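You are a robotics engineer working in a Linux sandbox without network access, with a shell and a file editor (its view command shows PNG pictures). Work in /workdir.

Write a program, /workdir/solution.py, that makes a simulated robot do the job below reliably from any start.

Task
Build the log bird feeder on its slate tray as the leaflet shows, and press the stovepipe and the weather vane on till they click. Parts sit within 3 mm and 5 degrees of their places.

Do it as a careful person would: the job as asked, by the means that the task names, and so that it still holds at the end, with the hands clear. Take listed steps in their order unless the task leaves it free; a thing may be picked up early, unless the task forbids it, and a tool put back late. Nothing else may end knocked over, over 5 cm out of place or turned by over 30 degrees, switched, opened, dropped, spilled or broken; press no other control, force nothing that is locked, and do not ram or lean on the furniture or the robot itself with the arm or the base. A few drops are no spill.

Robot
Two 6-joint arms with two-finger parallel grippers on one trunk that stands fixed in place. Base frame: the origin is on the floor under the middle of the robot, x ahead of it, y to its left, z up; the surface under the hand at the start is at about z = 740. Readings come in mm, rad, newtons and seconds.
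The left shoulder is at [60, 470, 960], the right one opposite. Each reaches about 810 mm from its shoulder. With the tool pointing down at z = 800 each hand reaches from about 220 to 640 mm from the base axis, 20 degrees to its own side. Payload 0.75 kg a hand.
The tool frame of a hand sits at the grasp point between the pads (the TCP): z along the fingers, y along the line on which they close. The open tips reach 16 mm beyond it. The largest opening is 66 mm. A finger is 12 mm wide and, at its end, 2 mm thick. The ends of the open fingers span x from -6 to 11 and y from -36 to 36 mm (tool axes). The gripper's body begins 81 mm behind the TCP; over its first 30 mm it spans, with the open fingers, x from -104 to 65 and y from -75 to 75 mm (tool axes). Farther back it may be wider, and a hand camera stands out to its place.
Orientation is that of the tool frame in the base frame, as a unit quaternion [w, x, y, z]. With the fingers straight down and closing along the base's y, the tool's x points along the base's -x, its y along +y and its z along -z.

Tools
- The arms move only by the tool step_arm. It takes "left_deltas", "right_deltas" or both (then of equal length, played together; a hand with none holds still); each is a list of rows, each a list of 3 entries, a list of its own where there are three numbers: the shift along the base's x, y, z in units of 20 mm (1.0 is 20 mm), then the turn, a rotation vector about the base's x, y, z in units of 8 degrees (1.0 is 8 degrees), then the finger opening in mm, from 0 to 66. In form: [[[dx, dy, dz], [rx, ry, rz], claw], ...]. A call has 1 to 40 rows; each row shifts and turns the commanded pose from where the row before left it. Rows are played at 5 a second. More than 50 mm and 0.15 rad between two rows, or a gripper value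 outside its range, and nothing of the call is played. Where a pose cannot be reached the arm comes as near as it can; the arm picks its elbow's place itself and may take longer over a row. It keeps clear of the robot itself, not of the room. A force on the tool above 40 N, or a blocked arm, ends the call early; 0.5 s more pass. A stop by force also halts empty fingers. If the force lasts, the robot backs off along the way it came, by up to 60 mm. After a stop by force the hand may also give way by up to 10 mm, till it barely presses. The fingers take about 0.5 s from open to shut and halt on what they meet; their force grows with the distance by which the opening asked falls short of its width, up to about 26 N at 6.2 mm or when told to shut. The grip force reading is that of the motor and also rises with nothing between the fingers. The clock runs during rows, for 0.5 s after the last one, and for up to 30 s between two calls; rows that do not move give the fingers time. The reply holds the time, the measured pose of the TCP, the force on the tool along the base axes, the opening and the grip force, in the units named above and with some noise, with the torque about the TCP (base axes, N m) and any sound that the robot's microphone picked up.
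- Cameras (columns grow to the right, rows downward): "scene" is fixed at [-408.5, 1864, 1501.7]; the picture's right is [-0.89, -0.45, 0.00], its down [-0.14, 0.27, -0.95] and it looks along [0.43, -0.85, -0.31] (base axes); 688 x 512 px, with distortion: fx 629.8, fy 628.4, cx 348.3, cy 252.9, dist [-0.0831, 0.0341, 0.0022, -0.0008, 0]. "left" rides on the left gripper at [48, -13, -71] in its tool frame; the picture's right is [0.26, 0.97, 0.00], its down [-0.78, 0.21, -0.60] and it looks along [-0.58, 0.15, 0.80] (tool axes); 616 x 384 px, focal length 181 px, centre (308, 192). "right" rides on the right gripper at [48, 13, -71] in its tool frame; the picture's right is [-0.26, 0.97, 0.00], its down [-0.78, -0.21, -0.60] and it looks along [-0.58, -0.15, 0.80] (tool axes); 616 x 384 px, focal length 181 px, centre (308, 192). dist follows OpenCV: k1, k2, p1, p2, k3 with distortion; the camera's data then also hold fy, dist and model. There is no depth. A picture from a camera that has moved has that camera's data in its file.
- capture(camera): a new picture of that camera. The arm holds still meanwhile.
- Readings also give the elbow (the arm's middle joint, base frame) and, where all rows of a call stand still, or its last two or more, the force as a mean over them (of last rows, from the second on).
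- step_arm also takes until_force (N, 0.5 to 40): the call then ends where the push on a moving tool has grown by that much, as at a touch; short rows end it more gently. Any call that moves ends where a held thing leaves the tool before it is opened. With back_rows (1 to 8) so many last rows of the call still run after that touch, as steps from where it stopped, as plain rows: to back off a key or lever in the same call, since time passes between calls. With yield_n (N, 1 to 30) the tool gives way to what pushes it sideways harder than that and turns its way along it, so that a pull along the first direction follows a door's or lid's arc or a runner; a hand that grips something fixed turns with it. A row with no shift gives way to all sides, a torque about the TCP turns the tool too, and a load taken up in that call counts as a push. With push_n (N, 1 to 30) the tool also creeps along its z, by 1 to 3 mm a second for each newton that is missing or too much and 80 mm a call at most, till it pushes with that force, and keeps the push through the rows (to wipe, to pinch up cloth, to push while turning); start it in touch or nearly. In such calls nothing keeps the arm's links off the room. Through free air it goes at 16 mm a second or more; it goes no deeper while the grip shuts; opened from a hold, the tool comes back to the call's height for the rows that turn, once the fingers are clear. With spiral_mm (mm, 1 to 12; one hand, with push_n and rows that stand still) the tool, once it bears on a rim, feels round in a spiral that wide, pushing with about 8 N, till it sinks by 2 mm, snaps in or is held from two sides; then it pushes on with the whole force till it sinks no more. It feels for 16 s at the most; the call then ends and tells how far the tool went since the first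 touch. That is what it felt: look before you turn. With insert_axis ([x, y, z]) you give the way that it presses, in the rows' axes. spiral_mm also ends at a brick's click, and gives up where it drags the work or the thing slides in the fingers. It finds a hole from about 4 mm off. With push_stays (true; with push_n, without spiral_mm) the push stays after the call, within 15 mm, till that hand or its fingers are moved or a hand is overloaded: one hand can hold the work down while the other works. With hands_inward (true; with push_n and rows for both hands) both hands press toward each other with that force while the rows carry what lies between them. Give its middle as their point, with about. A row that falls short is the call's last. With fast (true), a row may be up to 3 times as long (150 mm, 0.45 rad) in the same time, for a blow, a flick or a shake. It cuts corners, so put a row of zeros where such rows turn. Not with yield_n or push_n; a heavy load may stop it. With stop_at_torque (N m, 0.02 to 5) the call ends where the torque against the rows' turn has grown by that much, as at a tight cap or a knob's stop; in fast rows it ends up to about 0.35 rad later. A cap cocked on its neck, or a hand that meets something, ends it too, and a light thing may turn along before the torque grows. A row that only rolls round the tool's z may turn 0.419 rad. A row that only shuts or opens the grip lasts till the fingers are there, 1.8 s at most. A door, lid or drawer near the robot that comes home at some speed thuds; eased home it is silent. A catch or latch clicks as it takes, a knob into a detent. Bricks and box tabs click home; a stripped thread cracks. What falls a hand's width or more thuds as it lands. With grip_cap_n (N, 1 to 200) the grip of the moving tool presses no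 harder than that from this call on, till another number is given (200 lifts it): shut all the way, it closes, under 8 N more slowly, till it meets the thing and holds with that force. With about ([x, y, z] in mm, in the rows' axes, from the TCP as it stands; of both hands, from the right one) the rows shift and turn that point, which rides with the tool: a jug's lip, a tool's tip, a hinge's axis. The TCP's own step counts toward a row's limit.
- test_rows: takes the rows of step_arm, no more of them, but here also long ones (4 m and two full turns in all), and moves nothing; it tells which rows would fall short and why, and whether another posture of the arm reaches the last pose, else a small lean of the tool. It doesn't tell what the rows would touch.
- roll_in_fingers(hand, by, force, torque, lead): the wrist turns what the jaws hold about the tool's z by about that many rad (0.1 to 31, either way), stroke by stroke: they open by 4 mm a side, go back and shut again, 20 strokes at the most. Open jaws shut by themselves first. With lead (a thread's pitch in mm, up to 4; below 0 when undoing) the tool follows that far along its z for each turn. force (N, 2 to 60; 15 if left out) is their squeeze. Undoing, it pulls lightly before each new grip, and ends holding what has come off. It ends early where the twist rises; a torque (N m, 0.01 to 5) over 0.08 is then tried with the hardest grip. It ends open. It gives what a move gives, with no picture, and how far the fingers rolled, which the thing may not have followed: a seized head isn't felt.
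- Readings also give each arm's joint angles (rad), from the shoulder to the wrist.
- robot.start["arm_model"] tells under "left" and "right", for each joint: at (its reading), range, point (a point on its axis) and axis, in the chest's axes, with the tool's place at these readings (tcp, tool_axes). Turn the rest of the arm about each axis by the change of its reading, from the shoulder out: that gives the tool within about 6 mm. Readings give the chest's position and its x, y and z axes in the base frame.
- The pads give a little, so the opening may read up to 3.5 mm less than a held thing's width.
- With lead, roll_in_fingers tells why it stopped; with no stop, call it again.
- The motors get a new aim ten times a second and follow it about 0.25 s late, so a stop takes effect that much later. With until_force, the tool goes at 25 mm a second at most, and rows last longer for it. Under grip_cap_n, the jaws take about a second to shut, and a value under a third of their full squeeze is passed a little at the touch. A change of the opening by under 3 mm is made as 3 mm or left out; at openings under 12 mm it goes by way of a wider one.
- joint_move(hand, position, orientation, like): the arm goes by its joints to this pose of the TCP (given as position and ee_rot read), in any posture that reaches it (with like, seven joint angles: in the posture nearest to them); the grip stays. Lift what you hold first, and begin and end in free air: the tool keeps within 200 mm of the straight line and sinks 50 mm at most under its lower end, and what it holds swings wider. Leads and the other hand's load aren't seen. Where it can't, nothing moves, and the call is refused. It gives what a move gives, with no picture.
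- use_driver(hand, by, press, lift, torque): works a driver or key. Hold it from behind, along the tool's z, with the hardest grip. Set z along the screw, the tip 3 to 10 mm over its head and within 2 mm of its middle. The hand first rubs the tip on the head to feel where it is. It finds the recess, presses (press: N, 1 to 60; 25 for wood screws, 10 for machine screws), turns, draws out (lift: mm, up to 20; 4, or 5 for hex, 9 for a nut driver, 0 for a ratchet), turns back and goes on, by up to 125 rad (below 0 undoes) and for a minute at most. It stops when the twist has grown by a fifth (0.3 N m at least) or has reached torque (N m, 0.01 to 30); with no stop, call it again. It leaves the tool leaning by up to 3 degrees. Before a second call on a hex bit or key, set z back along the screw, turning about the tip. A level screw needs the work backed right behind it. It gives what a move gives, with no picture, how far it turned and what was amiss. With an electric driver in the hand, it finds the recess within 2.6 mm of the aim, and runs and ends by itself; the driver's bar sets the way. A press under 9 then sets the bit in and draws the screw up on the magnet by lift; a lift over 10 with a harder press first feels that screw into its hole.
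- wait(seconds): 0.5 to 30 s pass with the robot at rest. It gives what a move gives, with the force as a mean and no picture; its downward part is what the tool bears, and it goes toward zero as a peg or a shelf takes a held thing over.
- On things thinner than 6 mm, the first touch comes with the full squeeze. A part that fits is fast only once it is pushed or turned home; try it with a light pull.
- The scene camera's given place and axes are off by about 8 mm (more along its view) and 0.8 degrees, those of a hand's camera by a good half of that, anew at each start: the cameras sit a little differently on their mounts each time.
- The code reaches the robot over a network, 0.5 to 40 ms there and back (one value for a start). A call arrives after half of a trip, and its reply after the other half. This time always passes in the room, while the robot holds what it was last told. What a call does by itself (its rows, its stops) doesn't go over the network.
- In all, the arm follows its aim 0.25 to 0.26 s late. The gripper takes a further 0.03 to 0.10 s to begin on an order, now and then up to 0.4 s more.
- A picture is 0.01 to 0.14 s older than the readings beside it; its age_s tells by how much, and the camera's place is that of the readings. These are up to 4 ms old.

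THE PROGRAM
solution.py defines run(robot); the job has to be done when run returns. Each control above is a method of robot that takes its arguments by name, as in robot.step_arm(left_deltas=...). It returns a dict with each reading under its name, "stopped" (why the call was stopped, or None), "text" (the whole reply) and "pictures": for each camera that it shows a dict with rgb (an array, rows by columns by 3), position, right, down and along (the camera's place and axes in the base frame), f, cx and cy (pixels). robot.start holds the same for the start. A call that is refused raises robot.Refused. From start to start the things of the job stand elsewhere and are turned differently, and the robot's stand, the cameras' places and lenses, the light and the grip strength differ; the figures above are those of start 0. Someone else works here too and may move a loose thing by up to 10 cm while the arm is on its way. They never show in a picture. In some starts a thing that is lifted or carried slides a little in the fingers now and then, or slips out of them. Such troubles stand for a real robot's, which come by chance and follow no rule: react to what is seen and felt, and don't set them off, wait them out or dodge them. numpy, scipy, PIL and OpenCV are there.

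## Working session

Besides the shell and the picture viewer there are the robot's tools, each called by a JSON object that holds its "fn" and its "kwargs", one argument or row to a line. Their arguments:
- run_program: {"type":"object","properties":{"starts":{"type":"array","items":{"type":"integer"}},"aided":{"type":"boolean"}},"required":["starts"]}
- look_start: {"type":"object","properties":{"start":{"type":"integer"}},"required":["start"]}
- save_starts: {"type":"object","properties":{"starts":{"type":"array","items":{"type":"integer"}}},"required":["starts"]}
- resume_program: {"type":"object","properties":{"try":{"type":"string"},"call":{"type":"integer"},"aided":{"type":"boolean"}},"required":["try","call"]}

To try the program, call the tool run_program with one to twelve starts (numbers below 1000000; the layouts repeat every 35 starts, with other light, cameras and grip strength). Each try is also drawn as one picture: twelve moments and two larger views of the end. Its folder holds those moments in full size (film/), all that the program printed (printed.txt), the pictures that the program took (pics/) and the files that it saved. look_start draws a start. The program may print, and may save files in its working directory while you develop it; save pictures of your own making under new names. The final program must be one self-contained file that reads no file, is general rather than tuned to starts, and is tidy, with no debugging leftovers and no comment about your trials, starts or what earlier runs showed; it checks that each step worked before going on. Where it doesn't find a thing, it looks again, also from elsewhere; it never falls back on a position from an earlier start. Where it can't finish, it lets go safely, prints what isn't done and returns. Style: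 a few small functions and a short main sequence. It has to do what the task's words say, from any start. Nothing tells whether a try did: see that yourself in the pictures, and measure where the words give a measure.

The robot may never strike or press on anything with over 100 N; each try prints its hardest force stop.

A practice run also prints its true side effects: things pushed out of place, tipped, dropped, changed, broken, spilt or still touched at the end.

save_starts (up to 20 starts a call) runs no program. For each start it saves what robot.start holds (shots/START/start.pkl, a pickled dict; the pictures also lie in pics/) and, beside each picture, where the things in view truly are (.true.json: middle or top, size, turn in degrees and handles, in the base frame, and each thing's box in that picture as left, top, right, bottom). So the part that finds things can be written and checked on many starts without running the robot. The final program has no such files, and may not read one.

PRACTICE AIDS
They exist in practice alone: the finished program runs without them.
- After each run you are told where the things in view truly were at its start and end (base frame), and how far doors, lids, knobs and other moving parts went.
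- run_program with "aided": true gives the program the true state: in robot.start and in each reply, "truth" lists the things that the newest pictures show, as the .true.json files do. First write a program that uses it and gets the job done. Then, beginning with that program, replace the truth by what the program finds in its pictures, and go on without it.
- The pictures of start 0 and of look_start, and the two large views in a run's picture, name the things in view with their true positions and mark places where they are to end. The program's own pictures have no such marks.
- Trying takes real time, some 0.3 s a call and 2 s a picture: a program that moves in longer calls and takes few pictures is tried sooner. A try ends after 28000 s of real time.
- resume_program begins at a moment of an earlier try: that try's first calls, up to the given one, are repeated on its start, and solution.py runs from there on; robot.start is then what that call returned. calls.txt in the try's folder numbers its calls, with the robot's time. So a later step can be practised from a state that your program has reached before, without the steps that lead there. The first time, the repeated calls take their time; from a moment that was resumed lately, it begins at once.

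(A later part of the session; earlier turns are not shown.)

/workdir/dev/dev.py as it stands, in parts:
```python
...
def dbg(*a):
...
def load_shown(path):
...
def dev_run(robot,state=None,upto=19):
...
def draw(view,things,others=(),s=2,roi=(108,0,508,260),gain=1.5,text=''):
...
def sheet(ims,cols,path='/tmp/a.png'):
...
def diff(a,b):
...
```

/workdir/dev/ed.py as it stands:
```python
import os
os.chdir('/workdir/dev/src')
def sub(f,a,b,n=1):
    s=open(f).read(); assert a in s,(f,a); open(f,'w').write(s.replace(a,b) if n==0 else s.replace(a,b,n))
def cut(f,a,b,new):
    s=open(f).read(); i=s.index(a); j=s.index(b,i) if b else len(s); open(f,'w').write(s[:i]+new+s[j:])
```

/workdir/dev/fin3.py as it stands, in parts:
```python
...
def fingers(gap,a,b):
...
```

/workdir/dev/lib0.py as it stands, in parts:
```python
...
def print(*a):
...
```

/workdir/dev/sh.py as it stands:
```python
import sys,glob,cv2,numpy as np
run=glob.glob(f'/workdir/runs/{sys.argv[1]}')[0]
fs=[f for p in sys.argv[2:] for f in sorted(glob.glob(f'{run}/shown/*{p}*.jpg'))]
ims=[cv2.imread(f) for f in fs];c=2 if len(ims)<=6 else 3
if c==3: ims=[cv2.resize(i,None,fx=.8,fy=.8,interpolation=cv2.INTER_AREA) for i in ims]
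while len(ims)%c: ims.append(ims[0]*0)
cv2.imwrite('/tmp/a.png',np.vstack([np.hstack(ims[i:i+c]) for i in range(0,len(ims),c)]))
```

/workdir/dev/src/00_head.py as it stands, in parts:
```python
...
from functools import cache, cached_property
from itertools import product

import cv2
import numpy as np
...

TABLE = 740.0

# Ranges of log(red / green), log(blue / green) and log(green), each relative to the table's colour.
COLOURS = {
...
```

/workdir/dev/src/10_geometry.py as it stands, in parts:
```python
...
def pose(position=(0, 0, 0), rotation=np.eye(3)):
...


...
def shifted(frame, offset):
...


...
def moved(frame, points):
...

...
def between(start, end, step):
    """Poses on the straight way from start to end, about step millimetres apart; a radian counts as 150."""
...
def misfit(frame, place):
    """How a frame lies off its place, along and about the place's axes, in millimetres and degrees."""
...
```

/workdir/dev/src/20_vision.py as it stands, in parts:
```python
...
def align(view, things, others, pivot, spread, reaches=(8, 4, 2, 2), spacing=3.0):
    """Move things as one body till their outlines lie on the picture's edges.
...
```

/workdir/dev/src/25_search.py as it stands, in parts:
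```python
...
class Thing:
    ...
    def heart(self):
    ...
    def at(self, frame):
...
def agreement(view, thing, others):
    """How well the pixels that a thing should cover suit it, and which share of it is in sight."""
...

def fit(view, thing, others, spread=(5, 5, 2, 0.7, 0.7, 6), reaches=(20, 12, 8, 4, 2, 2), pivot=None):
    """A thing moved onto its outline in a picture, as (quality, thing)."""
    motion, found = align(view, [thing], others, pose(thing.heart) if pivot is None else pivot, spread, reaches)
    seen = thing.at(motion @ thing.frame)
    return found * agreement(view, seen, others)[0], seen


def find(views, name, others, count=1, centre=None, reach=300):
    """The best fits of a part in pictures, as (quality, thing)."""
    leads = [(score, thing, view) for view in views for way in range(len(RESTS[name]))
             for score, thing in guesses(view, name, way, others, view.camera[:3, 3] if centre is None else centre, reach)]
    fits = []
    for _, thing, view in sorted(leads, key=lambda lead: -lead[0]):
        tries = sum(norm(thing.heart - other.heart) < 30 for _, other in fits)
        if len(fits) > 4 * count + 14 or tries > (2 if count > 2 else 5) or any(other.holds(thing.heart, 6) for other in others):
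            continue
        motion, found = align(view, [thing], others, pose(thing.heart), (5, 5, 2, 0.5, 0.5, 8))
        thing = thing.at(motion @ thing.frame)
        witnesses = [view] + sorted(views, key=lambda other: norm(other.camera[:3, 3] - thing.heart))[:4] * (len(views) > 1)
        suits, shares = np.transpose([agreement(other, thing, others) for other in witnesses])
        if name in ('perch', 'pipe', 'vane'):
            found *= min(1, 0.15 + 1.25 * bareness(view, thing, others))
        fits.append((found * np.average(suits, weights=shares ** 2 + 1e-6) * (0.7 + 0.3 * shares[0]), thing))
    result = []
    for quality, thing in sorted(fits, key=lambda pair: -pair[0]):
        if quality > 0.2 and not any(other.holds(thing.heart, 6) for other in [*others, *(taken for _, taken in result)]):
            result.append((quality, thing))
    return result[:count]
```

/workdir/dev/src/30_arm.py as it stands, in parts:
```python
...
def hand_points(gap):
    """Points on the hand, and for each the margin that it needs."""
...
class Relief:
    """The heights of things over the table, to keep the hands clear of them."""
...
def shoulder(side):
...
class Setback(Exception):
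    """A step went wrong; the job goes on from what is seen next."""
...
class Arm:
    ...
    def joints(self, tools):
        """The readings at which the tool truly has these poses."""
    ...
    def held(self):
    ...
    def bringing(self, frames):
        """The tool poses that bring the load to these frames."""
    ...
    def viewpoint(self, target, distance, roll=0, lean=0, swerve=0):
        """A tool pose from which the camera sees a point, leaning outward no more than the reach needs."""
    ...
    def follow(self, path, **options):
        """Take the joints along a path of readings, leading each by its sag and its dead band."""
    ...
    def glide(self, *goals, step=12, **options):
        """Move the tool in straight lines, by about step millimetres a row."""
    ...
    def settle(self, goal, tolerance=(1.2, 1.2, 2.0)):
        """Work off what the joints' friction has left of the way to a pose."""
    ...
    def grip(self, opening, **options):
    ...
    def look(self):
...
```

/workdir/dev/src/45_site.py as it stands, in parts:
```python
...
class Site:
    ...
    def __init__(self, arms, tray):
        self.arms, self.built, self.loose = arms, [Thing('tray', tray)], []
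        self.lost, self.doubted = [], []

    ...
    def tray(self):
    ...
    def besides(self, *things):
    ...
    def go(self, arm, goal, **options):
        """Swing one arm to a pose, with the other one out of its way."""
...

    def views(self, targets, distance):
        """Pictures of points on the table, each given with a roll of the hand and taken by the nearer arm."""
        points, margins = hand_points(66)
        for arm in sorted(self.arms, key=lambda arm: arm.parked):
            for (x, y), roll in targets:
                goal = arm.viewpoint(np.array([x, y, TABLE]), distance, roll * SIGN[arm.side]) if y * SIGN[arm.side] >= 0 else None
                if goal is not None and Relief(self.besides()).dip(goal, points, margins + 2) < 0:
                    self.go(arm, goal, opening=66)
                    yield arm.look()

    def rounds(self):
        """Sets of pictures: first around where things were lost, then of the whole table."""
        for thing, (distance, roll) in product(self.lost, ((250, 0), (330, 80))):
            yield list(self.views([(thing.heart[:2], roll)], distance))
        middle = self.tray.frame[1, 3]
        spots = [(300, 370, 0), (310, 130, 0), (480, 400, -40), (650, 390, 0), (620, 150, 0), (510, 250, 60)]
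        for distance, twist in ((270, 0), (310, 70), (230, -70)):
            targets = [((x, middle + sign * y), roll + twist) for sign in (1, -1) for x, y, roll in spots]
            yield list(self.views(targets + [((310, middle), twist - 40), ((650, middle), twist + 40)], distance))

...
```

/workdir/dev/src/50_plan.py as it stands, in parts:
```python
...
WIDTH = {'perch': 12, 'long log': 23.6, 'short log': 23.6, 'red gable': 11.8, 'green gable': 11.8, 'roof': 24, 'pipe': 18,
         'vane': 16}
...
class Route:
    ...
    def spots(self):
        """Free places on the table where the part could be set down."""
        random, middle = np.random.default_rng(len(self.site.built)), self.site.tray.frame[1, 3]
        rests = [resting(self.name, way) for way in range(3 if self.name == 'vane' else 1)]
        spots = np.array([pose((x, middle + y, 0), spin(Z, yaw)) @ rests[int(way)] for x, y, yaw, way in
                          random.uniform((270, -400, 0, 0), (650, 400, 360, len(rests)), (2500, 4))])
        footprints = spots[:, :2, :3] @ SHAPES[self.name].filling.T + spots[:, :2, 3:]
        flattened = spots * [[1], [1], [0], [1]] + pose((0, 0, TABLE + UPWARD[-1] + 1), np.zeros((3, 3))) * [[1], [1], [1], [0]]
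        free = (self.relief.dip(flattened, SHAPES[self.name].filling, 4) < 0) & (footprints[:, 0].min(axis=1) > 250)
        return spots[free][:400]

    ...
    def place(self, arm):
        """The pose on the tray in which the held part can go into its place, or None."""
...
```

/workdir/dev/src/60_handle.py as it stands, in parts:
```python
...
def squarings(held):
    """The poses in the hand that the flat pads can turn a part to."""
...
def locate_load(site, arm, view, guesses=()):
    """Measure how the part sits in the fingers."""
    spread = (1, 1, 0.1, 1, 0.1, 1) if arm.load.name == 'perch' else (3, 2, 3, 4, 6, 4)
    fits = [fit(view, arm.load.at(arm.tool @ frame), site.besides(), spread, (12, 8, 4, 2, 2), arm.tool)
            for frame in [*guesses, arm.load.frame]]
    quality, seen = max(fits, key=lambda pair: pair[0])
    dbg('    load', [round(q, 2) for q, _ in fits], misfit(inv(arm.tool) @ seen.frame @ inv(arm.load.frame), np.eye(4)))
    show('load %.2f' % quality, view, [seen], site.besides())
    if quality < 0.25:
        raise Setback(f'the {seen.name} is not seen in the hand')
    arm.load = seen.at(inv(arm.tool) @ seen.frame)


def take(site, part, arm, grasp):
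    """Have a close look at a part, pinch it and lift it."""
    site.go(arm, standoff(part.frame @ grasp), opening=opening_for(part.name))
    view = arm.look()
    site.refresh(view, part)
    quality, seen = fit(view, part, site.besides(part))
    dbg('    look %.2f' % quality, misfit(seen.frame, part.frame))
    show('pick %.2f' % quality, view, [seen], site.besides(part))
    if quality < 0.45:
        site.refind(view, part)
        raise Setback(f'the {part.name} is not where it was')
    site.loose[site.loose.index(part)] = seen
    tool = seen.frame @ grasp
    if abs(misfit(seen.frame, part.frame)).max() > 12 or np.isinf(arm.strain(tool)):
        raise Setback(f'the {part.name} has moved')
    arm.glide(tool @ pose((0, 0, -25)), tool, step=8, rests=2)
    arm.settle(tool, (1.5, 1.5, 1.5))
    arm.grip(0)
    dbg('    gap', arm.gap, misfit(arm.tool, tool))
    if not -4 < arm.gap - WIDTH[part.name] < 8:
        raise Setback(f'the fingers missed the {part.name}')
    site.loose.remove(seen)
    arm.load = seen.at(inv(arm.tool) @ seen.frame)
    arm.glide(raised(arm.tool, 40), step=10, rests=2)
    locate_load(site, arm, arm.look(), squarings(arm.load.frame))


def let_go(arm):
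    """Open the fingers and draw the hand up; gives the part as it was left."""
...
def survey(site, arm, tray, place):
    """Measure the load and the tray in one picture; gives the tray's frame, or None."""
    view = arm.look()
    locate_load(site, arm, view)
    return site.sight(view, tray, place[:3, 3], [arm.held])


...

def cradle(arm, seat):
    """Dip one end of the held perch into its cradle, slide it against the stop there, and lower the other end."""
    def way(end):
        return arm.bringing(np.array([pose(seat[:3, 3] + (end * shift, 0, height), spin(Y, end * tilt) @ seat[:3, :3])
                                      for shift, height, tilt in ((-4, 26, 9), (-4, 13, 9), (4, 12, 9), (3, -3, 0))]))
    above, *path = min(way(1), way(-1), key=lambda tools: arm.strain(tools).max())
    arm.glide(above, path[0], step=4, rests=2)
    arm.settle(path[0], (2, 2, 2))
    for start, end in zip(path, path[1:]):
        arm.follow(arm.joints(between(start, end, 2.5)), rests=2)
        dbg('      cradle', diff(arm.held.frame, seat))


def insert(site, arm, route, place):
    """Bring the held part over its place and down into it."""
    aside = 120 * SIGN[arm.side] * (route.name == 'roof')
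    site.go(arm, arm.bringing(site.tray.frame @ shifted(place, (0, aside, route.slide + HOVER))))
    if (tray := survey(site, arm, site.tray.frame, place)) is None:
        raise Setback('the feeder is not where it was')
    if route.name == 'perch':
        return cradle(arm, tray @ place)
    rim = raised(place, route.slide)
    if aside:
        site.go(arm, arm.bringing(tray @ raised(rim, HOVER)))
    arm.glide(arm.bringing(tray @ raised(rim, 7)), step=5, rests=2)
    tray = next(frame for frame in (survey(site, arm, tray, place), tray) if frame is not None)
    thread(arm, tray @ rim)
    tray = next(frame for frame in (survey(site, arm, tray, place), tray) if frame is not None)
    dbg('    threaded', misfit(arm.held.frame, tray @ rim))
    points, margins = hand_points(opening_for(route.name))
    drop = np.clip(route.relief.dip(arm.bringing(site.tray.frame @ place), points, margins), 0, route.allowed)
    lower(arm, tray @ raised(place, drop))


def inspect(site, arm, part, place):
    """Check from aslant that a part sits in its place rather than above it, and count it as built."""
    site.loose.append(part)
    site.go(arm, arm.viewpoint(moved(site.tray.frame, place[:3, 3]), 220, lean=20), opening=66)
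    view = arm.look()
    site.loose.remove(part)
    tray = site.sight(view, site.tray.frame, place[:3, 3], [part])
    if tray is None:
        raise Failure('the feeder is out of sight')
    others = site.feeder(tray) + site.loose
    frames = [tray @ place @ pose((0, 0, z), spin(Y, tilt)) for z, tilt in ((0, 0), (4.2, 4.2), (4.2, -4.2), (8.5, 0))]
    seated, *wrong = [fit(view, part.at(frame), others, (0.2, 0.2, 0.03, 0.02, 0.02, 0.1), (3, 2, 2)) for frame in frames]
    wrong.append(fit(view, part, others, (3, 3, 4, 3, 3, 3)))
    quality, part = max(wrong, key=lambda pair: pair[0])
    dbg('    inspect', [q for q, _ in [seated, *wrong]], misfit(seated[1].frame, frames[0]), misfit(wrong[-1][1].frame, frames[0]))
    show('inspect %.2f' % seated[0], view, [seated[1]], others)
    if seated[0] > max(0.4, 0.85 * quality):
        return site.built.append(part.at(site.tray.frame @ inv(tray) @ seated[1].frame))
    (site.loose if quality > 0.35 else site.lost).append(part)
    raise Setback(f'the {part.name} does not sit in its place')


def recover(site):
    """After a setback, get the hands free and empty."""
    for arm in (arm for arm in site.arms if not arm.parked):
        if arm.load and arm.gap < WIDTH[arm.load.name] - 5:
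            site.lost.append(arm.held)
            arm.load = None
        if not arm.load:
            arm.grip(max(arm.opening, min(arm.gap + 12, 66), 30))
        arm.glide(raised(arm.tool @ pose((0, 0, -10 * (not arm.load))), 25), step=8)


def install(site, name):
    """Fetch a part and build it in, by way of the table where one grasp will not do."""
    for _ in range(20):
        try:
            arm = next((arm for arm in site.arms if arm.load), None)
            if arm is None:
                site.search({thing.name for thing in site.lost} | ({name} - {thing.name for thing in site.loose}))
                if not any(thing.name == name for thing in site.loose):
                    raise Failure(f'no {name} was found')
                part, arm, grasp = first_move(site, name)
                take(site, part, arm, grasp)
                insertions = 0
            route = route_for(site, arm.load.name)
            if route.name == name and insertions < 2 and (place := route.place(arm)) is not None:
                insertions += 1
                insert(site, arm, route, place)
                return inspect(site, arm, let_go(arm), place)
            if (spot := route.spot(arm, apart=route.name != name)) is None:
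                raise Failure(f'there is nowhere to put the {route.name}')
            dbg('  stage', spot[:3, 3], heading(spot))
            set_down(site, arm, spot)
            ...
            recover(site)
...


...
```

View /workdir/start0/pics/000_scene.png

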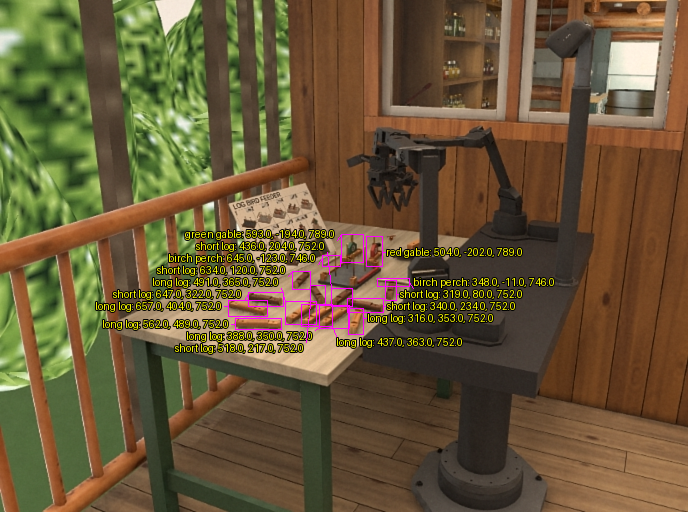

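```bash
cd /workdir; cat dev/crop.py dev/z.py; ls runs/020_start0 runs/020_start0/shown | head -80; grep -v "settle" runs/020_start0/dbg.txt | head -90 | cut -c1-170
```

```text
import sys; sys.path.insert(0,'/workdir/dev')
from dev import *
def crops(run,p,n=4,half=45,s=2.3):
    V,tray=survey_views(run);p=np.array([*p,746.]);out=[]
    for v in sorted(V,key=lambda v:norm(v.camera[:3,3]-p)):
        c=v.pixels(p)
        if v.inside(c,10) and v.cast(c[None],[])[2][0]<0 and len(out)<n:
            im=cv2.getRectSubPix(np.clip(v.rgb[...,::-1]*1.2,0,255).astype(np.uint8),(2*half,2*half),tuple(map(float,c)))
            out.append(cv2.resize(im[::-1,::-1],None,fx=s,fy=s,interpolation=cv2.INTER_CUBIC))
    return out+[np.zeros((round(2*half*s),)*2+(3,),np.uint8)]*(n-len(out))
if __name__=='__main__':
    ims=[]
    for a in sys.argv[1:]:
        run,x,y=a.split(',');ims+=crops(run,(float(x),float(y)),3)
    sheet(ims,6)
import sys; sys.path.insert(0,'/workdir/dev')
from dev import *
def zoom(path,s=4,half=(80,60),overlay=True):
    v,T,O=load_shown(path);c=v.pixels(T[-1].heart)
    x0,y0=int(np.clip(c[0]-half[0],0,616-2*half[0])),int(np.clip(c[1]-half[1],0,384-2*half[1]))
    return draw(v,T if overlay else [],O,s=s,roi=(x0,y0,x0+2*half[0],y0+2*half[1]),gain=1.2,text=path[-18:-4])
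if __name__=='__main__':
    fs=[f for p in sys.argv[2:] for f in sorted(glob.glob(f'/workdir/runs/{sys.argv[1]}/shown/*{p}*.pkl'))]
    sheet([zoom(f,s=3,half=(70,60),overlay=o) for o in (False,True) for f in fs],len(fs))
runs/020_start0:
calls.txt
dbg.txt
film
film.png
pics
printed.txt
raw
shown
solution.py
state00.pkl
state01.pkl

runs/020_start0/shown:
0066_pick.jpg
0066_pick.pkl
0072_pick.jpg
0072_pick.pkl
0078_pick.jpg
0078_pick.pkl
0086_pick.jpg
0086_pick.pkl
0124_pick.jpg
0124_pick.pkl
0132_pick.jpg
0132_pick.pkl
0171_pick.jpg
0171_pick.pkl
0178_load.jpg
0178_load.pkl
0180_load.jpg
0180_load.pkl
0180_sight.jpg
0180_sight.pkl
0187_inspect.jpg
0187_inspect.pkl
0187_sight.jpg
0187_sight.pkl
0191_pick.jpg
0191_pick.pkl
0198_pick.jpg
0198_pick.pkl
0202_load.jpg
0202_load.pkl
0204_load.jpg
0204_load.pkl
0204_sight.jpg
0204_sight.pkl
0212_inspect.jpg
0212_inspect.pkl
0212_sight.jpg
0212_sight.pkl
0214_pick.jpg
0214_pick.pkl
0218_load.jpg
0218_load.pkl
0220_load.jpg
0220_load.pkl
0225_pick.jpg
0225_pick.pkl
0230_pick.jpg
0230_pick.pkl
0236_load.jpg
0236_load.pkl
0238_load.jpg
0238_load.pkl
0243_load.jpg
0243_load.pkl
0248_load.jpg
0248_load.pkl
0253_load.jpg
0253_load.pkl
0258_load.jpg
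0258_load.pkl
0263_load.jpg
0263_load.pkl
0268_load.jpg
0268_load.pkl
0273_load.jpg
0273_load.pkl
calibrated 14 [502.7 -1.0 754.0] -0.18 ([-0.5 0.1 0.1 1.3 0.1 -1.6] [0.3 0.1 -0.1 -1.1 0.7 -1.4])
   search leaflet 14 ((0.56 (714.00 -118.00)))
   search roof 14 ((0.83 (367.00 -311.00)))
   search red gable 14 ((0.71 (503.00 -202.00)))
   search green gable 14 ((0.77 (592.00 -194.00)))
   search long log 14 ((0.93 (314.00 351.00)) (0.92 (490.00 364.00)) (0.92 (387.00 348.00)) (0.91 (561.00 487.00)) (0.88 (436.00 361.00)) (0.85 (656.00 403.00)) (0.58 (23
   search short log 14 ((0.97 (645.00 321.00)) (0.97 (435.00 202.00)) (0.97 (633.00 118.00)) (0.97 (338.00 233.00)) (0.95 (318.00 80.00)) (0.93 (517.00 215.00)) (0.46 (23
   search perch 14 ((0.70 (643.00 -123.00)) (0.65 (680.00 -580.00)) (0.52 (336.00 -12.00)))
   search pipe 14 ((0.69 (554.00 -363.00)) (0.44 (711.00 -242.00)))
   search vane 14 ((0.85 (550.00 -486.00)))
STEP 0 perch call 64 t 137 cpu 23
  start perch [680.0 -579.6 746.0] right cost 5.8 grasp 2.1 direct
    look 0.12 [-0.7 0.4 0.1 0.0 0.0 0.6]
    lost perch [680.0 -579.6 746.0]
  SETBACK the perch is not where it was
   search perch 1 ((0.25 (681.00 -588.00)))
  start perch [681.0 -587.5 745.9] right cost 5.9 grasp 2.1 direct
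    look 0.19 [-0.4 -0.2 -0.1 -0.0 -0.0 -0.3]
    refound perch [738.9 -462.0 746.4] 0.44
    lost perch [681.0 -587.5 745.9]
  SETBACK the perch is not where it was
   search perch 1 ((0.17 (681.00 -588.00)))
  start perch [681.5 -587.8 745.9] right cost 5.9 grasp 2.1 direct
    look 0.07 [1.2 3.6 -0.2 0.0 0.0 3.9]
    lost perch [681.5 -587.8 745.9]
  SETBACK the perch is not where it was
   search perch 1 ()
   search perch 1 ((0.41 (741.00 -460.00)) (0.14 (682.00 -591.00)))
  start perch [740.6 -459.8 746.1] right cost 11.4 grasp 6.0 staged
    look 0.16 [1.4 3.0 -0.2 -0.0 -0.0 -0.7]
    lost perch [740.6 -459.8 746.1]
  SETBACK the perch is not where it was
   search perch 1 ()
   search perch 1 ()
   search perch 14 ((0.68 (679.00 -546.00)) (0.59 (359.00 -10.00)))
  start perch [679.0 -546.1 746.4] right cost 5.5 grasp 2.1 direct
    look 0.07 [-0.9 -1.4 0.0 -0.0 0.0 -1.0]
    lost perch [679.0 -546.1 746.4]
  SETBACK the perch is not where it was
   search perch 1 ()
   search perch 1 ((0.44 (740.00 -428.00)))
  start perch [740.3 -427.7 746.3] right cost 11.3 grasp 6.0 staged
    look 0.08 [0.8 1.2 0.1 -0.0 0.0 -0.5]
    lost perch [740.3 -427.7 746.3]
  SETBACK the perch is not where it was
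   search perch 1 ()
   search perch 1 ()
   search perch 14 ((0.25 (680.00 -581.00)) (0.62 (358.00 -10.00)))
  start perch [358.3 -9.7 745.5] right cost 0.4 grasp 0.1 direct
    look 0.65 [0.6 -0.9 -4.2 -0.1 0.0 1.0]
    gap 11.00 [2.1 0.7 -1.7 0.1 0.2 0.1]
    load (0.53 0.53) [-0.1 -0.0 -0.0 0.3 -0.0 0.1]
    load (0.43) [0.2 -0.1 -0.0 0.1 -0.0 -0.0]
    sight 0.87 [0.6 0.1 -0.2 -0.2 0.0 -0.0]
      cradle [4.3 0.0 12.0 -0.1 8.8 -0.1]
      cradle [5.6 1.2 4.8 0.3 -0.6 -0.2]
    sight 0.81 [0.6 1.6 -0.2 -0.1 0.1 0.0]
    inspect (0.41 0.66 0.37 0.58 0.72) [0.0 0.1 -0.0 -0.0 -0.0 -0.0] [4.7 -0.6 8.5 0.2 0.6 -2.0]
  SETBACK the perch does not sit in its place
  start perch [507.8 -94.7 784.1] right cost 0.9 grasp 0.0 direct
    look 0.64 [1.7 -0.4 2.0 0.0 0.2 0.3]
    gap 0.00 [2.4 -0.7 -3.3 0.1 0.6 -0.1]
  SETBACK the fingers missed the perch
  start perch [509.5 -95.6 785.9] right cost 1.0 grasp 0.0 direct
    look 0.64 [1.4 2.2 -1.8 0.0 -0.3 -2.0]
    gap 10.70 [-0.4 -1.3 -1.0 -0.0 0.1 0.4]
    load (0.49 0.48) [0.0 -0.8 0.0 -0.6 -0.0 1.3]
    load (0.56) [0.1 -0.1 0.0 -0.3 -0.0 0.0]
    sight 0.95 [0.1 -1.4 -0.5 -0.2 -0.0 0.0]
      cradle [-3.0 2.4 15.6 0.1 -9.1 0.0]
      cradle [-3.0 1.7 0.3 0.3 -0.4 -0.1]
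    sight 0.76 [0.5 1.1 -0.3 -0.1 0.2 0.1]
    inspect (0.55 0.60 0.48 0.47 0.60) [-0.0 0.1 -0.0 -0.0 -0.0 -0.0] [-3.6 -0.5 3.9 0.1 0.9 -0.3]
STEP 1 perch call 212 t 391 cpu 43
  start perch [642.5 -123.4 746.3] left cost inf grasp 0.0 direct
  start perch [642.5 -123.4 746.3] right cost 9.6 grasp 4.2 staged
  start green gable [591.7 -194.3 751.2] right cost 6.9 grasp 0.2 staged
    look 0.75 [-0.5 0.8 0.3 -0.1 0.1 0.1]
    gap 11.00 [1.2 0.1 0.1 -0.1 0.4 -0.0]
    load (0.81 0.81) [0.6 0.1 -0.0 -0.6 0.1 0.0]
  stage [338.7 -138.9 751.8] -169.18
    load (0.88) [-0.0 0.0 -0.0 0.0 0.0 -0.0]
  start perch [642.5 -123.4 746.3] right cost 10.7 grasp 3.3 staged
    look 0.81 [-0.7 -0.2 -1.3 0.2 -0.2 0.6]
  SETBACK the perch has moved
  start perch [642.7 -124.2 745.0] right cost 10.9 grasp 4.1 staged
    look 0.61 [-1.0 0.6 1.0 -0.0 0.3 -0.5]
    gap 11.90 [-1.2 -1.2 -0.7 0.2 -0.2 -0.1]
    load (0.58 0.59) [0.2 -1.0 0.0 0.3 -0.0 -0.1]
  stage [283.0 -0.3 746.0] 94.72
```

```bash
cd /workdir; python dev/sh.py 020_start0 0171_pick 0178_load 0180_load 0187_inspect 0204_load 0212_inspect
```

```text
(no output)
```

View /tmp/a.png

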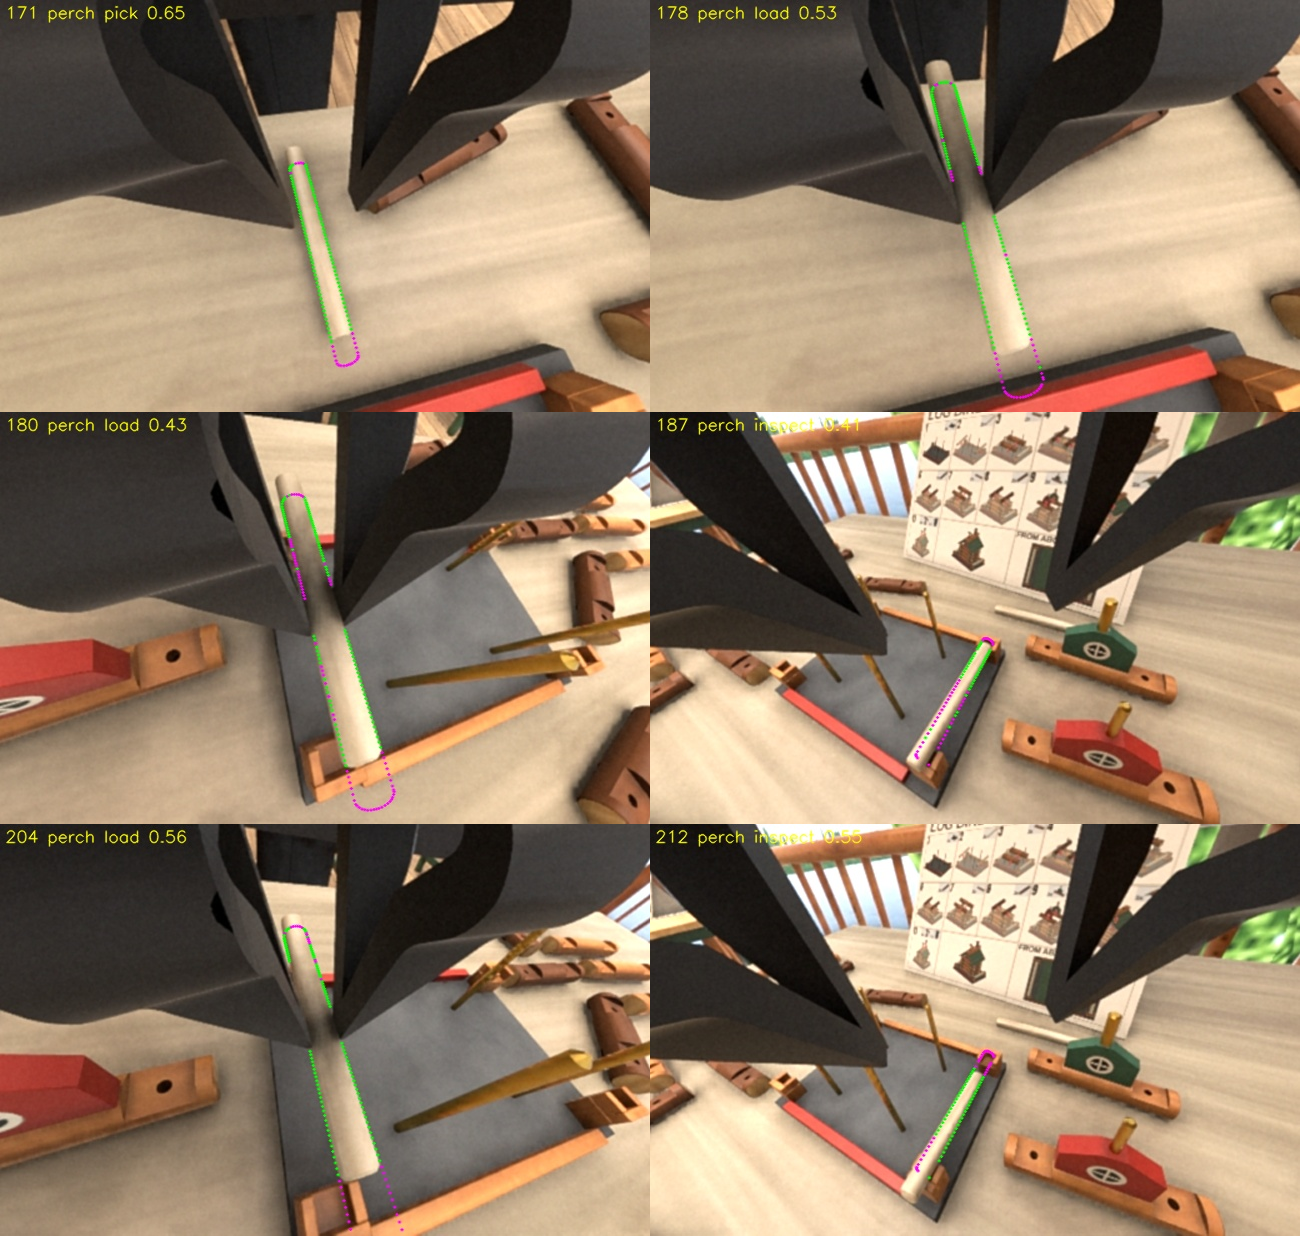

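```bash
cd /workdir/dev; cat > /tmp/e.py <<'EOF'
from ed import *
cut('25_search.py','def fit(view','def find(views','''def snap(view, thing, others, spread, reaches, pivot=None):
    """A thing moved onto its outline in a picture, as (share found, thing); a plain rod is tried further along, too."""
    fits = []
    for slide in (0, 7, -7, 14, -14) if thing.name == 'perch' and spread[0] > 0.5 else (0,):
        start = thing.at(thing.frame @ pose((slide, 0, 0)))
        motion, found = align(view, [start], others, pose(start.heart) if pivot is None else pivot, spread, reaches)
        fits.append((found, start.at(motion @ start.frame)))
    return max(fits, key=first)


def fit(view, thing, others, spread=(5, 5, 2, 0.7, 0.7, 6), reaches=(20, 12, 8, 4, 2, 2), pivot=None):
    """A thing snapped to a picture and judged by outline and colours, as (quality, thing)."""
    found, seen = snap(view, thing, others, spread, reaches, pivot)
    return found * agreement(view, seen, others)[0], seen


''')
sub('25_search.py','''        motion, found = align(view, [thing], others, pose(thing.heart), (5, 5, 2, 0.5, 0.5, 8))
        thing = thing.at(motion @ thing.frame)
''','''        found, thing = snap(view, thing, others, (5, 5, 2, 0.5, 0.5, 8), (8, 4, 2, 2))
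''')
sub('25_search.py',"sorted(leads, key=lambda lead: -lead[0])","sorted(leads, key=first, reverse=True)")
sub('25_search.py',"sorted(fits, key=lambda pair: -pair[0])","sorted(fits, key=first, reverse=True)")
sub('45_site.py',"sorted(fits, key=lambda pair: -pair[0])","sorted(fits, key=first, reverse=True)")
sub('60_handle.py',"key=lambda pair: pair[0]","key=first",0)
sub('00_head.py',"from itertools import product\n","from itertools import product\nfrom operator import itemgetter\n")
sub('00_head.py',"TABLE = 740.0\n","TABLE = 740.0\nfirst = itemgetter(0)\n")
EOF
python /tmp/e.py 2>&1 || (cp /tmp/e.py e_.py && python e_.py; rm e_.py); grep -n "first" src/*.py | grep -v "key=first" | head -20
cat > t_perch.py <<'EOF'
import sys; sys.path.insert(0,'/workdir/dev')
from dev import *
for f in sorted(glob.glob('/workdir/runs/0[12][09]_start*/shown/*pick.pkl')+glob.glob('/workdir/runs/0[12][09]_start*/shown/*load.pkl')):
    v,T,O=load_shown(f)
    if T[-1].name!='perch': continue
    if 'pick' in f: q,s=fit(v,T[-1],O)
    else:
        tool=v.camera@v.hand[0][1]; q,s=fit(v,T[-1],O,(1,1,.1,1,.1,1),(12,8,4,2,2),tool)
    print(f[14:26].split('/')[0][4:],f[-13:-4],'%.2f'%q,'%.1f'%misfit(s.frame,T[-1].frame)[0],end=' | ')
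EOF
python t_perch.py
```

```text
Traceback (most recent call last):
  File "/tmp/e.py", line 1, in <module>
    from ed import *
ModuleNotFoundError: No module named 'ed'
src/00_head.py:15:first = itemgetter(0)
src/10_geometry.py:69:        planes, ends, sides, owners, first = [], [], [], [], 0
src/10_geometry.py:77:                    ends.append(first + np.delete(hull.simplices[face], corner))
src/10_geometry.py:80:            first += len(points)
src/20_vision.py:59:        """For each pixel: the depth, material and index of the first of the things (or the hand) on its ray."""
src/25_search.py:38:    """The pose of a part that lies on the table in one of its ways, with its first solid over the origin."""
src/30_arm.py:14:def finger_solids(gap, first, last):
src/30_arm.py:16:    points = np.vstack([box((x0, x1), (y0, y1), (z,)) for z, x0, x1, y0, y1 in FINGER[first:last + 1]])
src/30_arm.py:156:            first, last = forward(self.side, start), forward(self.side, end)
src/30_arm.py:157:            count = int(max(norm(last[:3, 3] - first[:3, 3]) / 40, norm(turn_vector(last[:3, :3] @ first[:3, :3].T)) / 0.13)) + 1
src/30_arm.py:161:        for first in range(0, len(rows), 40):
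src/30_arm.py:162:            self.note(self.robot.step_arm(**{self.side + '_deltas': rows[first:first + 40]}, **options))
src/45_site.py:81:        """Sets of pictures: first around where things were lost, then of the whole table."""
src/50_plan.py:121:        """The best first move with one of the parts, as (part, arm, grasp), or None."""
src/50_plan.py:156:def first_move(site, name):
src/60_handle.py:180:                part, arm, grasp = first_move(site, name)
start0 0066_pick 0.86 0.5 | start0 0071_load 0.61 0.0 | start0 0073_load 0.52 14.0 | start0 0087_pick 0.64 -11.2 | start0 0093_load 0.61 13.9 | start0 0095_load 0.71 14.0 | start0 0118_pick 0.56 -17.1 | start0 0125_load 0.54 -0.4 | start0 0127_load 0.40 -0.2 | start0 0133_pick 0.81 -0.0 | start0 0139_load 0.54 0.0 | start0 0141_load 0.65 -0.0 | start0 0066_pick 0.24 -5.1 | start0 0072_pick 0.29 -0.1 | start0 0078_pick 0.16 0.0 | start0 0086_pick 0.18 13.2 | start0 0124_pick 0.07 -14.5 | start0 0132_pick 0.17 -0.9 | start0 0171_pick 0.74 -11.6 | start0 0178_load 0.41 6.8 | start0 0180_load 0.42 14.0 | start0 0191_pick 0.61 -9.0 | start0 0198_pick 0.81 -13.9 | start0 0202_load 0.60 -12.9 | start0 0204_load 0.58 -13.0 | start0 0225_pick 0.86 0.0 | start0 0230_pick 0.66 1.2 | start0 0236_load 0.49 -0.2 | start0 0238_load 0.34 -0.7 | start0 0243_load 0.35 -0.4 | start0 0248_load 0.31 -0.2 | start0 0253_load 0.34 -0.1 | start0 0258_load 0.37 0.0 | start0 0263_load 0.31 -0.0 | start0 0268_load 0.32 0.0 | start0 0273_load 0.29 -0.0 | start0 0278_load 0.32 -0.0 | start0 0283_load 0.30 0.0 | start0 0288_load 0.34 -0.0 | start0 0293_load 0.33 -0.0 | start0 0298_load 0.31 -0.0 | start0 0303_load 0.32 -0.0 | start0 0308_load 0.31 0.0 | start0 0313_load 0.34 -0.0 | start0 0318_load 0.30 -0.0 | start0 0323_load 0.34 0.0 | start10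 0066_pick 0.83 -1.2 | start10 0070_load 0.64 -6.5 | start10 0072_load 0.48 -6.7 | start10 0091_pick 0.96 -0.0 | start10 0098_load 0.81 -0.0 | start10 0101_load 0.53 -0.0 | start10 0124_pick 0.17 7.2 | start10 0131_pick 0.02 13.3 | start10 0140_pick 0.21 6.1 | start10 0146_pick 0.15 0.0 | start10 0153_pick 0.04 14.7 | start10 0160_pick 0.22 1.0 | start10 0166_pick 0.23 -7.1 | start10 0174_pick 0.14 -14.6 | start10 0181_pick 0.05 14.7 | start10 0188_pick 0.21 -13.5 | start10 0195_pick 0.05 12.0 | start10 0201_pick 0.03 0.1 | start10 0208_pick 0.12 -8.4 | start10 0215_pick 0.04 13.6 | start15 0071_pick 0.76 -0.2 | start15 0078_load 0.52 6.8 | start15 0080_load 0.63 7.4 | start15 0091_pick 0.90 0.0 | start15 0095_load 0.62 -0.0 | start15 0097_load 0.55 0.0 | start15 0106_pick 0.92 -0.1 | start15 0113_load 0.61 0.0 | start15 0115_load 0.72 -0.0 | start15 0127_pick 0.86 0.0 | start15 0131_load 0.67 -0.0 | start15 0133_load 0.63 0.0 | start15 0144_pick 0.97 -0.1 | start15 0148_load 0.62 -0.0 | start15 0150_load 0.63 0.0 | start15 0161_pick 0.94 0.1 | start15 0165_load 0.50 -1.4 | start15 0167_load 0.47 -0.1 | start15 0178_pick 0.85 0.6 | start15 0182_load 0.80 -0.1 | start15 0184_load 0.66 -0.0 | start3 0067_pick 0.78 -0.2 | start3 0072_load 0.21 0.2 | 
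```

```bash
cd /workdir/dev; cat > e_.py <<'EOF'
from ed import *
for f in ('25_search.py','45_site.py','60_handle.py'): sub(f,'key=first','key=merit',0)
sub('00_head.py','first = itemgetter(0)\n','merit = itemgetter(0)\n')
cut('60_handle.py',"    spread = (1, 1, 0.1","    quality, seen = max",'''    loads = [arm.load.at(arm.tool @ frame) for frame in [*guesses, arm.load.frame]]
    if arm.load.name == 'perch':
        fits = [fit(view, loads[0], site.besides(), (4, 1, 0.1, 0.1, 0.1, 1), (8, 4, 2, 2), loads[0].frame)]
    else:
        fits = [fit(view, load, site.besides(), (3, 2, 3, 4, 6, 4), (12, 8, 4, 2, 2), arm.tool) for load in loads]
''')
EOF
python e_.py; cat > t_perch.py <<'EOF'
import sys; sys.path.insert(0,'/workdir/dev')
from dev import *
ims=[]
for f in ['019_start0/shown/0073_load','019_start0/shown/0093_load','019_start0/shown/0127_load','020_start0/shown/0178_load','020_start0/shown/0180_load','020_start0/shown/0238_load','020_start10/shown/0072_load','020_start15/shown/0078_load','020_start3/shown/0072_load']:
    v,T,O=load_shown(f'/workdir/runs/{f}.pkl')
    q,s=fit(v,T[-1],O,(4,1,.1,.1,.1,1),(8,4,2,2),T[-1].frame)
    ims.append(draw(v,[s],O,s=1.15,roi=(128,0,488,330),gain=1.2,text='%s %.2f %.1f'%(f[4:11]+f[-10:-5],q,misfit(s.frame,T[-1].frame)[0])))
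sheet(ims,3)
EOF
python t_perch.py
```

```text
(no output)
```

View /tmp/a.png

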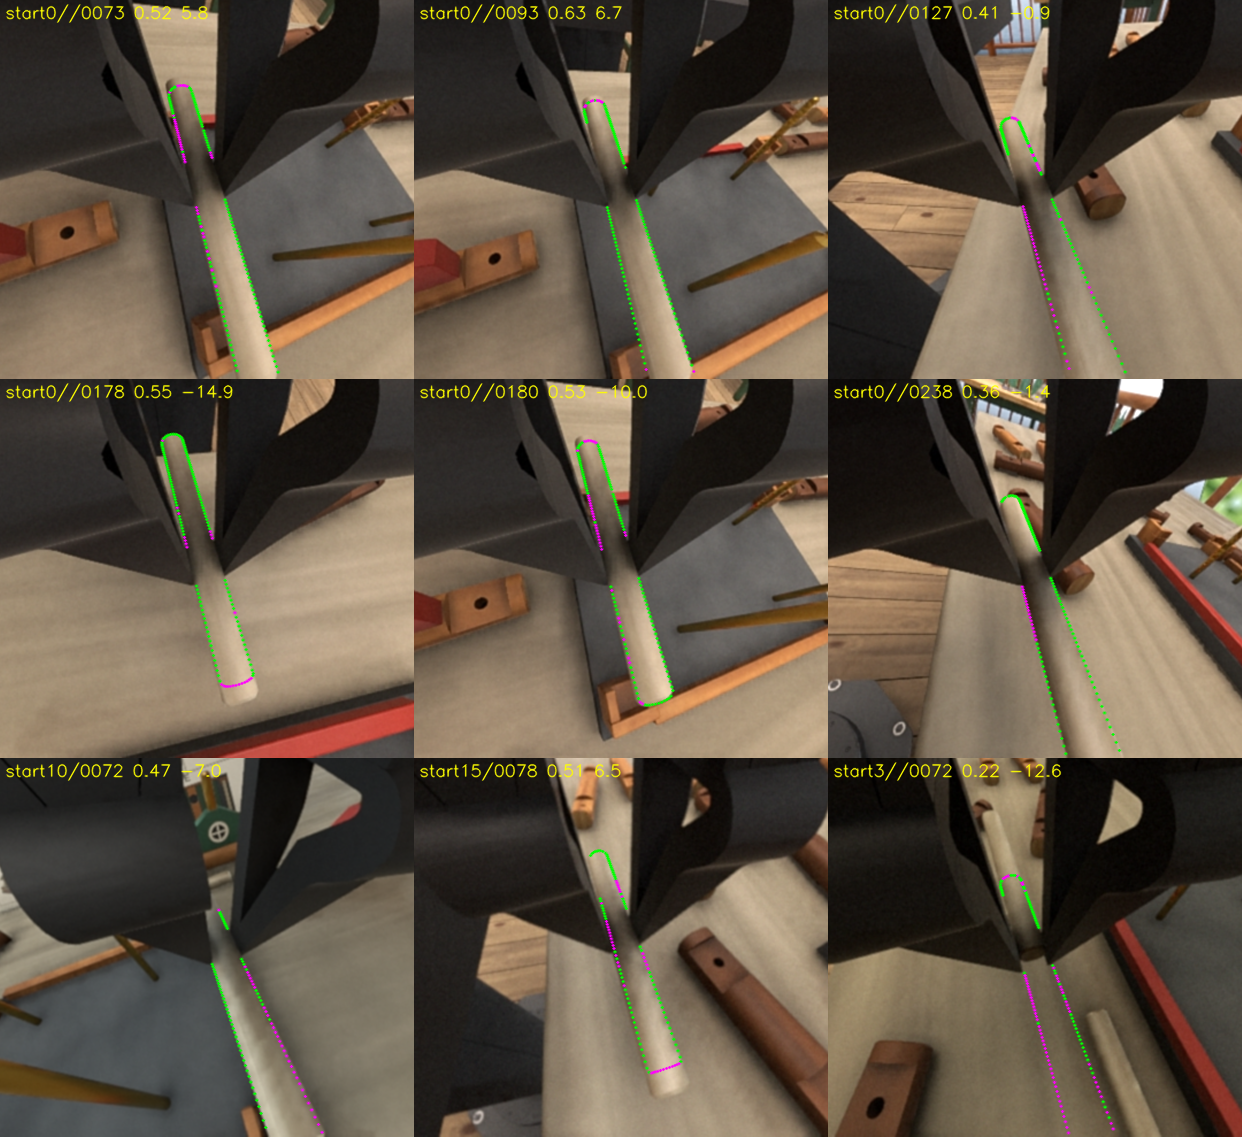

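```bash
cd /workdir/dev; cat > e_.py <<'EOF'
from ed import *
sub('25_search.py',"fits.append((found, start.at(motion @ start.frame)))","fits.append((found - abs(slide) / 200, start.at(motion @ start.frame)))")
sub('60_handle.py',"(4, 1, 0.1, 0.1, 0.1, 1), (8, 4, 2, 2)","(3, 1, 1.5, 0.1, 1.5, 1), (8, 4, 2, 2)")
sub('60_handle.py','"""Measure how the part sits in the fingers."""','"""Measure how the part sits in the fingers; tells whether it was seen there."""')
sub('60_handle.py','''    if quality < 0.25:
        raise Setback(f'the {seen.name} is not seen in the hand')
    arm.load = seen.at(inv(arm.tool) @ seen.frame)
''','''    if arm.gap < WIDTH[seen.name] - 5:
        raise Setback(f'the {seen.name} has slipped out')
    if quality > 0.25:
        arm.load = seen.at(inv(arm.tool) @ seen.frame)
    return quality > 0.25
''')
sub('60_handle.py','''    locate_load(site, arm, arm.look(), squarings(arm.load.frame))
''','''    if not locate_load(site, arm, arm.look(), squarings(arm.load.frame)):
        arm.glide(tool, step=6, rests=2)
        site.lost.append(let_go(arm))
        raise Setback(f'the {part.name} was taken badly')
''')
sub('60_handle.py',"    arm.grip(0)\n","    arm.grip(0, grip_cap_n=200)\n")
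sub('60_handle.py','''    locate_load(site, arm, view)
    return site.sight''','''    if not locate_load(site, arm, view):
        raise Setback(f'the {arm.load.name} is not seen in the hand')
    return site.sight''')
cut('60_handle.py','def cradle(','def insert(','''def cradle(arm, seat):
    """Set the perch down with one end on a cradle's wall, so that it tips in the slack fingers, and slide it home."""
    outward = np.sign((seat[:3, 3] - shoulder(arm.side)) @ seat[:3, 0]) * seat[:3, 0]
    above, *path = (arm.bringing(shifted(seat, along * outward + up * Z)) for along, up in ((-5.5, 15), (-5.5, -3), (4, -6)))
    arm.glide(above, step=4, rests=2)
    arm.settle(above, (1.2, 1.2, 4))
    dbg('      cradle', diff(arm.held.frame, seat))
    for start, end in zip([above, *path], path):
        arm.follow(arm.joints(between(start, end, 2.5)), rests=2, grip_cap_n=8)
        dbg('      cradle', diff(arm.held.frame, seat), arm.reply[arm.side+'_finger_force'])


''')
sub('60_handle.py','''    site.go(arm, arm.viewpoint(moved(site.tray.frame, place[:3, 3]), 220, lean=20), opening=66)
    view = arm.look()
''','''    stances = product((200, 240, 300), (0,), (35, 20), (40 * SIGN[arm.side] * -(part.name == 'perch'), 0))
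    view = site.look_at(arm, moved(site.tray.frame, place[:3, 3]), stances)
''')
cut('45_site.py','    def views(self','    def rounds','''    def look_at(self, arm, point, stances):
        """A picture of a point from the first stance that the hand can take, or None."""
        relief, (points, margins) = Relief(self.besides()), hand_points(66)
        for goal in (arm.viewpoint(point, *stance) for stance in stances):
            if goal is not None and relief.dip(goal, points, margins + 2) < 0:
                self.go(arm, goal, opening=66)
                return arm.look()
        return None

    def views(self, targets, distance):
        """Pictures of points on the table, each given with a roll of the hand and taken by the nearer arm."""
        views = [self.look_at(arm, np.array([x, y, TABLE]), [(distance, roll * SIGN[arm.side])])
                 for arm in sorted(self.arms, key=lambda arm: arm.parked) for (x, y), roll in targets if y * SIGN[arm.side] >= 0]
        return [view for view in views if view is not None]

''')
sub('45_site.py',"yield list(self.views([(thing.heart[:2], roll)], distance))","yield self.views([(thing.heart[:2], roll)], distance)")
sub('45_site.py',"yield list(self.views(targets + [((310, middle), twist - 40), ((650, middle), twist + 40)], distance))","yield self.views(targets + [((310, middle), twist - 40), ((650, middle), twist + 40)], distance)")
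sub('45_site.py',"self.lost, self.doubted = [], []","self.lost, self.doubted, self.setbacks = [], [], 0")
sub('50_plan.py',"np.random.default_rng(len(self.site.built))","np.random.default_rng([len(self.site.built), self.site.setbacks])")
sub('60_handle.py','''    for _ in range(20):
        try:''','''    insertions = site.setbacks = 0
    for _ in range(20):
        try:''')
sub('60_handle.py','''                take(site, part, arm, grasp)
                insertions = 0
''','''                insertions = 0
                take(site, part, arm, grasp)
''')
sub('60_handle.py',"            recover(site)\n","            site.setbacks += 1\n            recover(site)\n")
EOF
python e_.py; cat >> dev.py <<'EOF'
def note_truth(robot,names=('perch',)):
    pass
EOF
cat > /workdir/solution.py <<'EOF'
import sys; sys.path.insert(0,'/workdir/dev')
from dev import *
def run(robot): dev_run(robot, None, upto=17)
EOF
python t_find.py 020_start0 020_start3 020_start10 020_start15 017_start2 017_start7 017_start13 017_start16 017_start21 017_start30
```

```text
start0 33s leaf:54 roof:79 red :73 |28 gree:77 |29 long:90 89 |40? shor:95 91 |37? perc:69 58 |55@680,-580 pipe:66@554,-363 |47@711,-242 vane:84 |28
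start3 30s leaf:51 roof:85 red :67 |33 gree:79 |33 long:88 84 |39? shor:94 94 |32? perc:82 80 |51@355,-27 pipe:64@567,-400 |37@196,303 vane:78
start10 27s leaf:59 roof:84 red :59 |33 gree:76 |36 long:88 69 |31? shor:97 85 |36? perc:83 78 |48@627,-582 pipe:54@393,-401 |52@191,-270 vane:84
start15 33s leaf:55 roof:89 red :73 |28 gree:76 |33 long:88 86 |42? shor:95 94 |46? perc:76 71 |38@642,-674 pipe:58@597,-540 |34@194,-203 vane:76
start2 24s leaf:66 roof:77 red :79 |27 gree:75 |26 long:93 92 |41? shor:97 96 |29? perc:79 78 |50@631,-493 pipe:93@528,-303 |41@481,-177 vane:88 |21
start7 28s leaf:61 roof:79 red :74 |30 gree:74 |28 long:81 77 |42? shor:90 38? |37? perc:77 57 |57@624,63 pipe:86@626,-299 |55@242,314 vane:77 |37
start13 24s leaf:56 roof:83 red :78 |29 gree:80 |31 long:85 84 |41? shor:97 95 |30? perc:85 77 |51@629,-425 pipe:70@468,-320 |26@510,37 vane:88 |26
start16 25s leaf:55 roof:83 red :74 |28 gree:73 |26 long:91 88 |40? shor:95 93 |37? perc:84 58 |49@578,13 pipe:94@282,-91 |31@194,275 vane:79
start21 15s leaf:50 roof:84 red :82 |29 gree:76 |30 long:91 81 |32? shor:96 95 |34? perc:86 62 |40@415,154 pipe:86@455,-323 |40@245,-202 vane:76
start30 16s leaf:76 roof:51 red :79 |29 gree:72 |27 long:91 87 |42? shor:96 95 |37? perc:84 82 |61@370,-31 pipe:85@625,-324 |48@193,319 vane:83
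```

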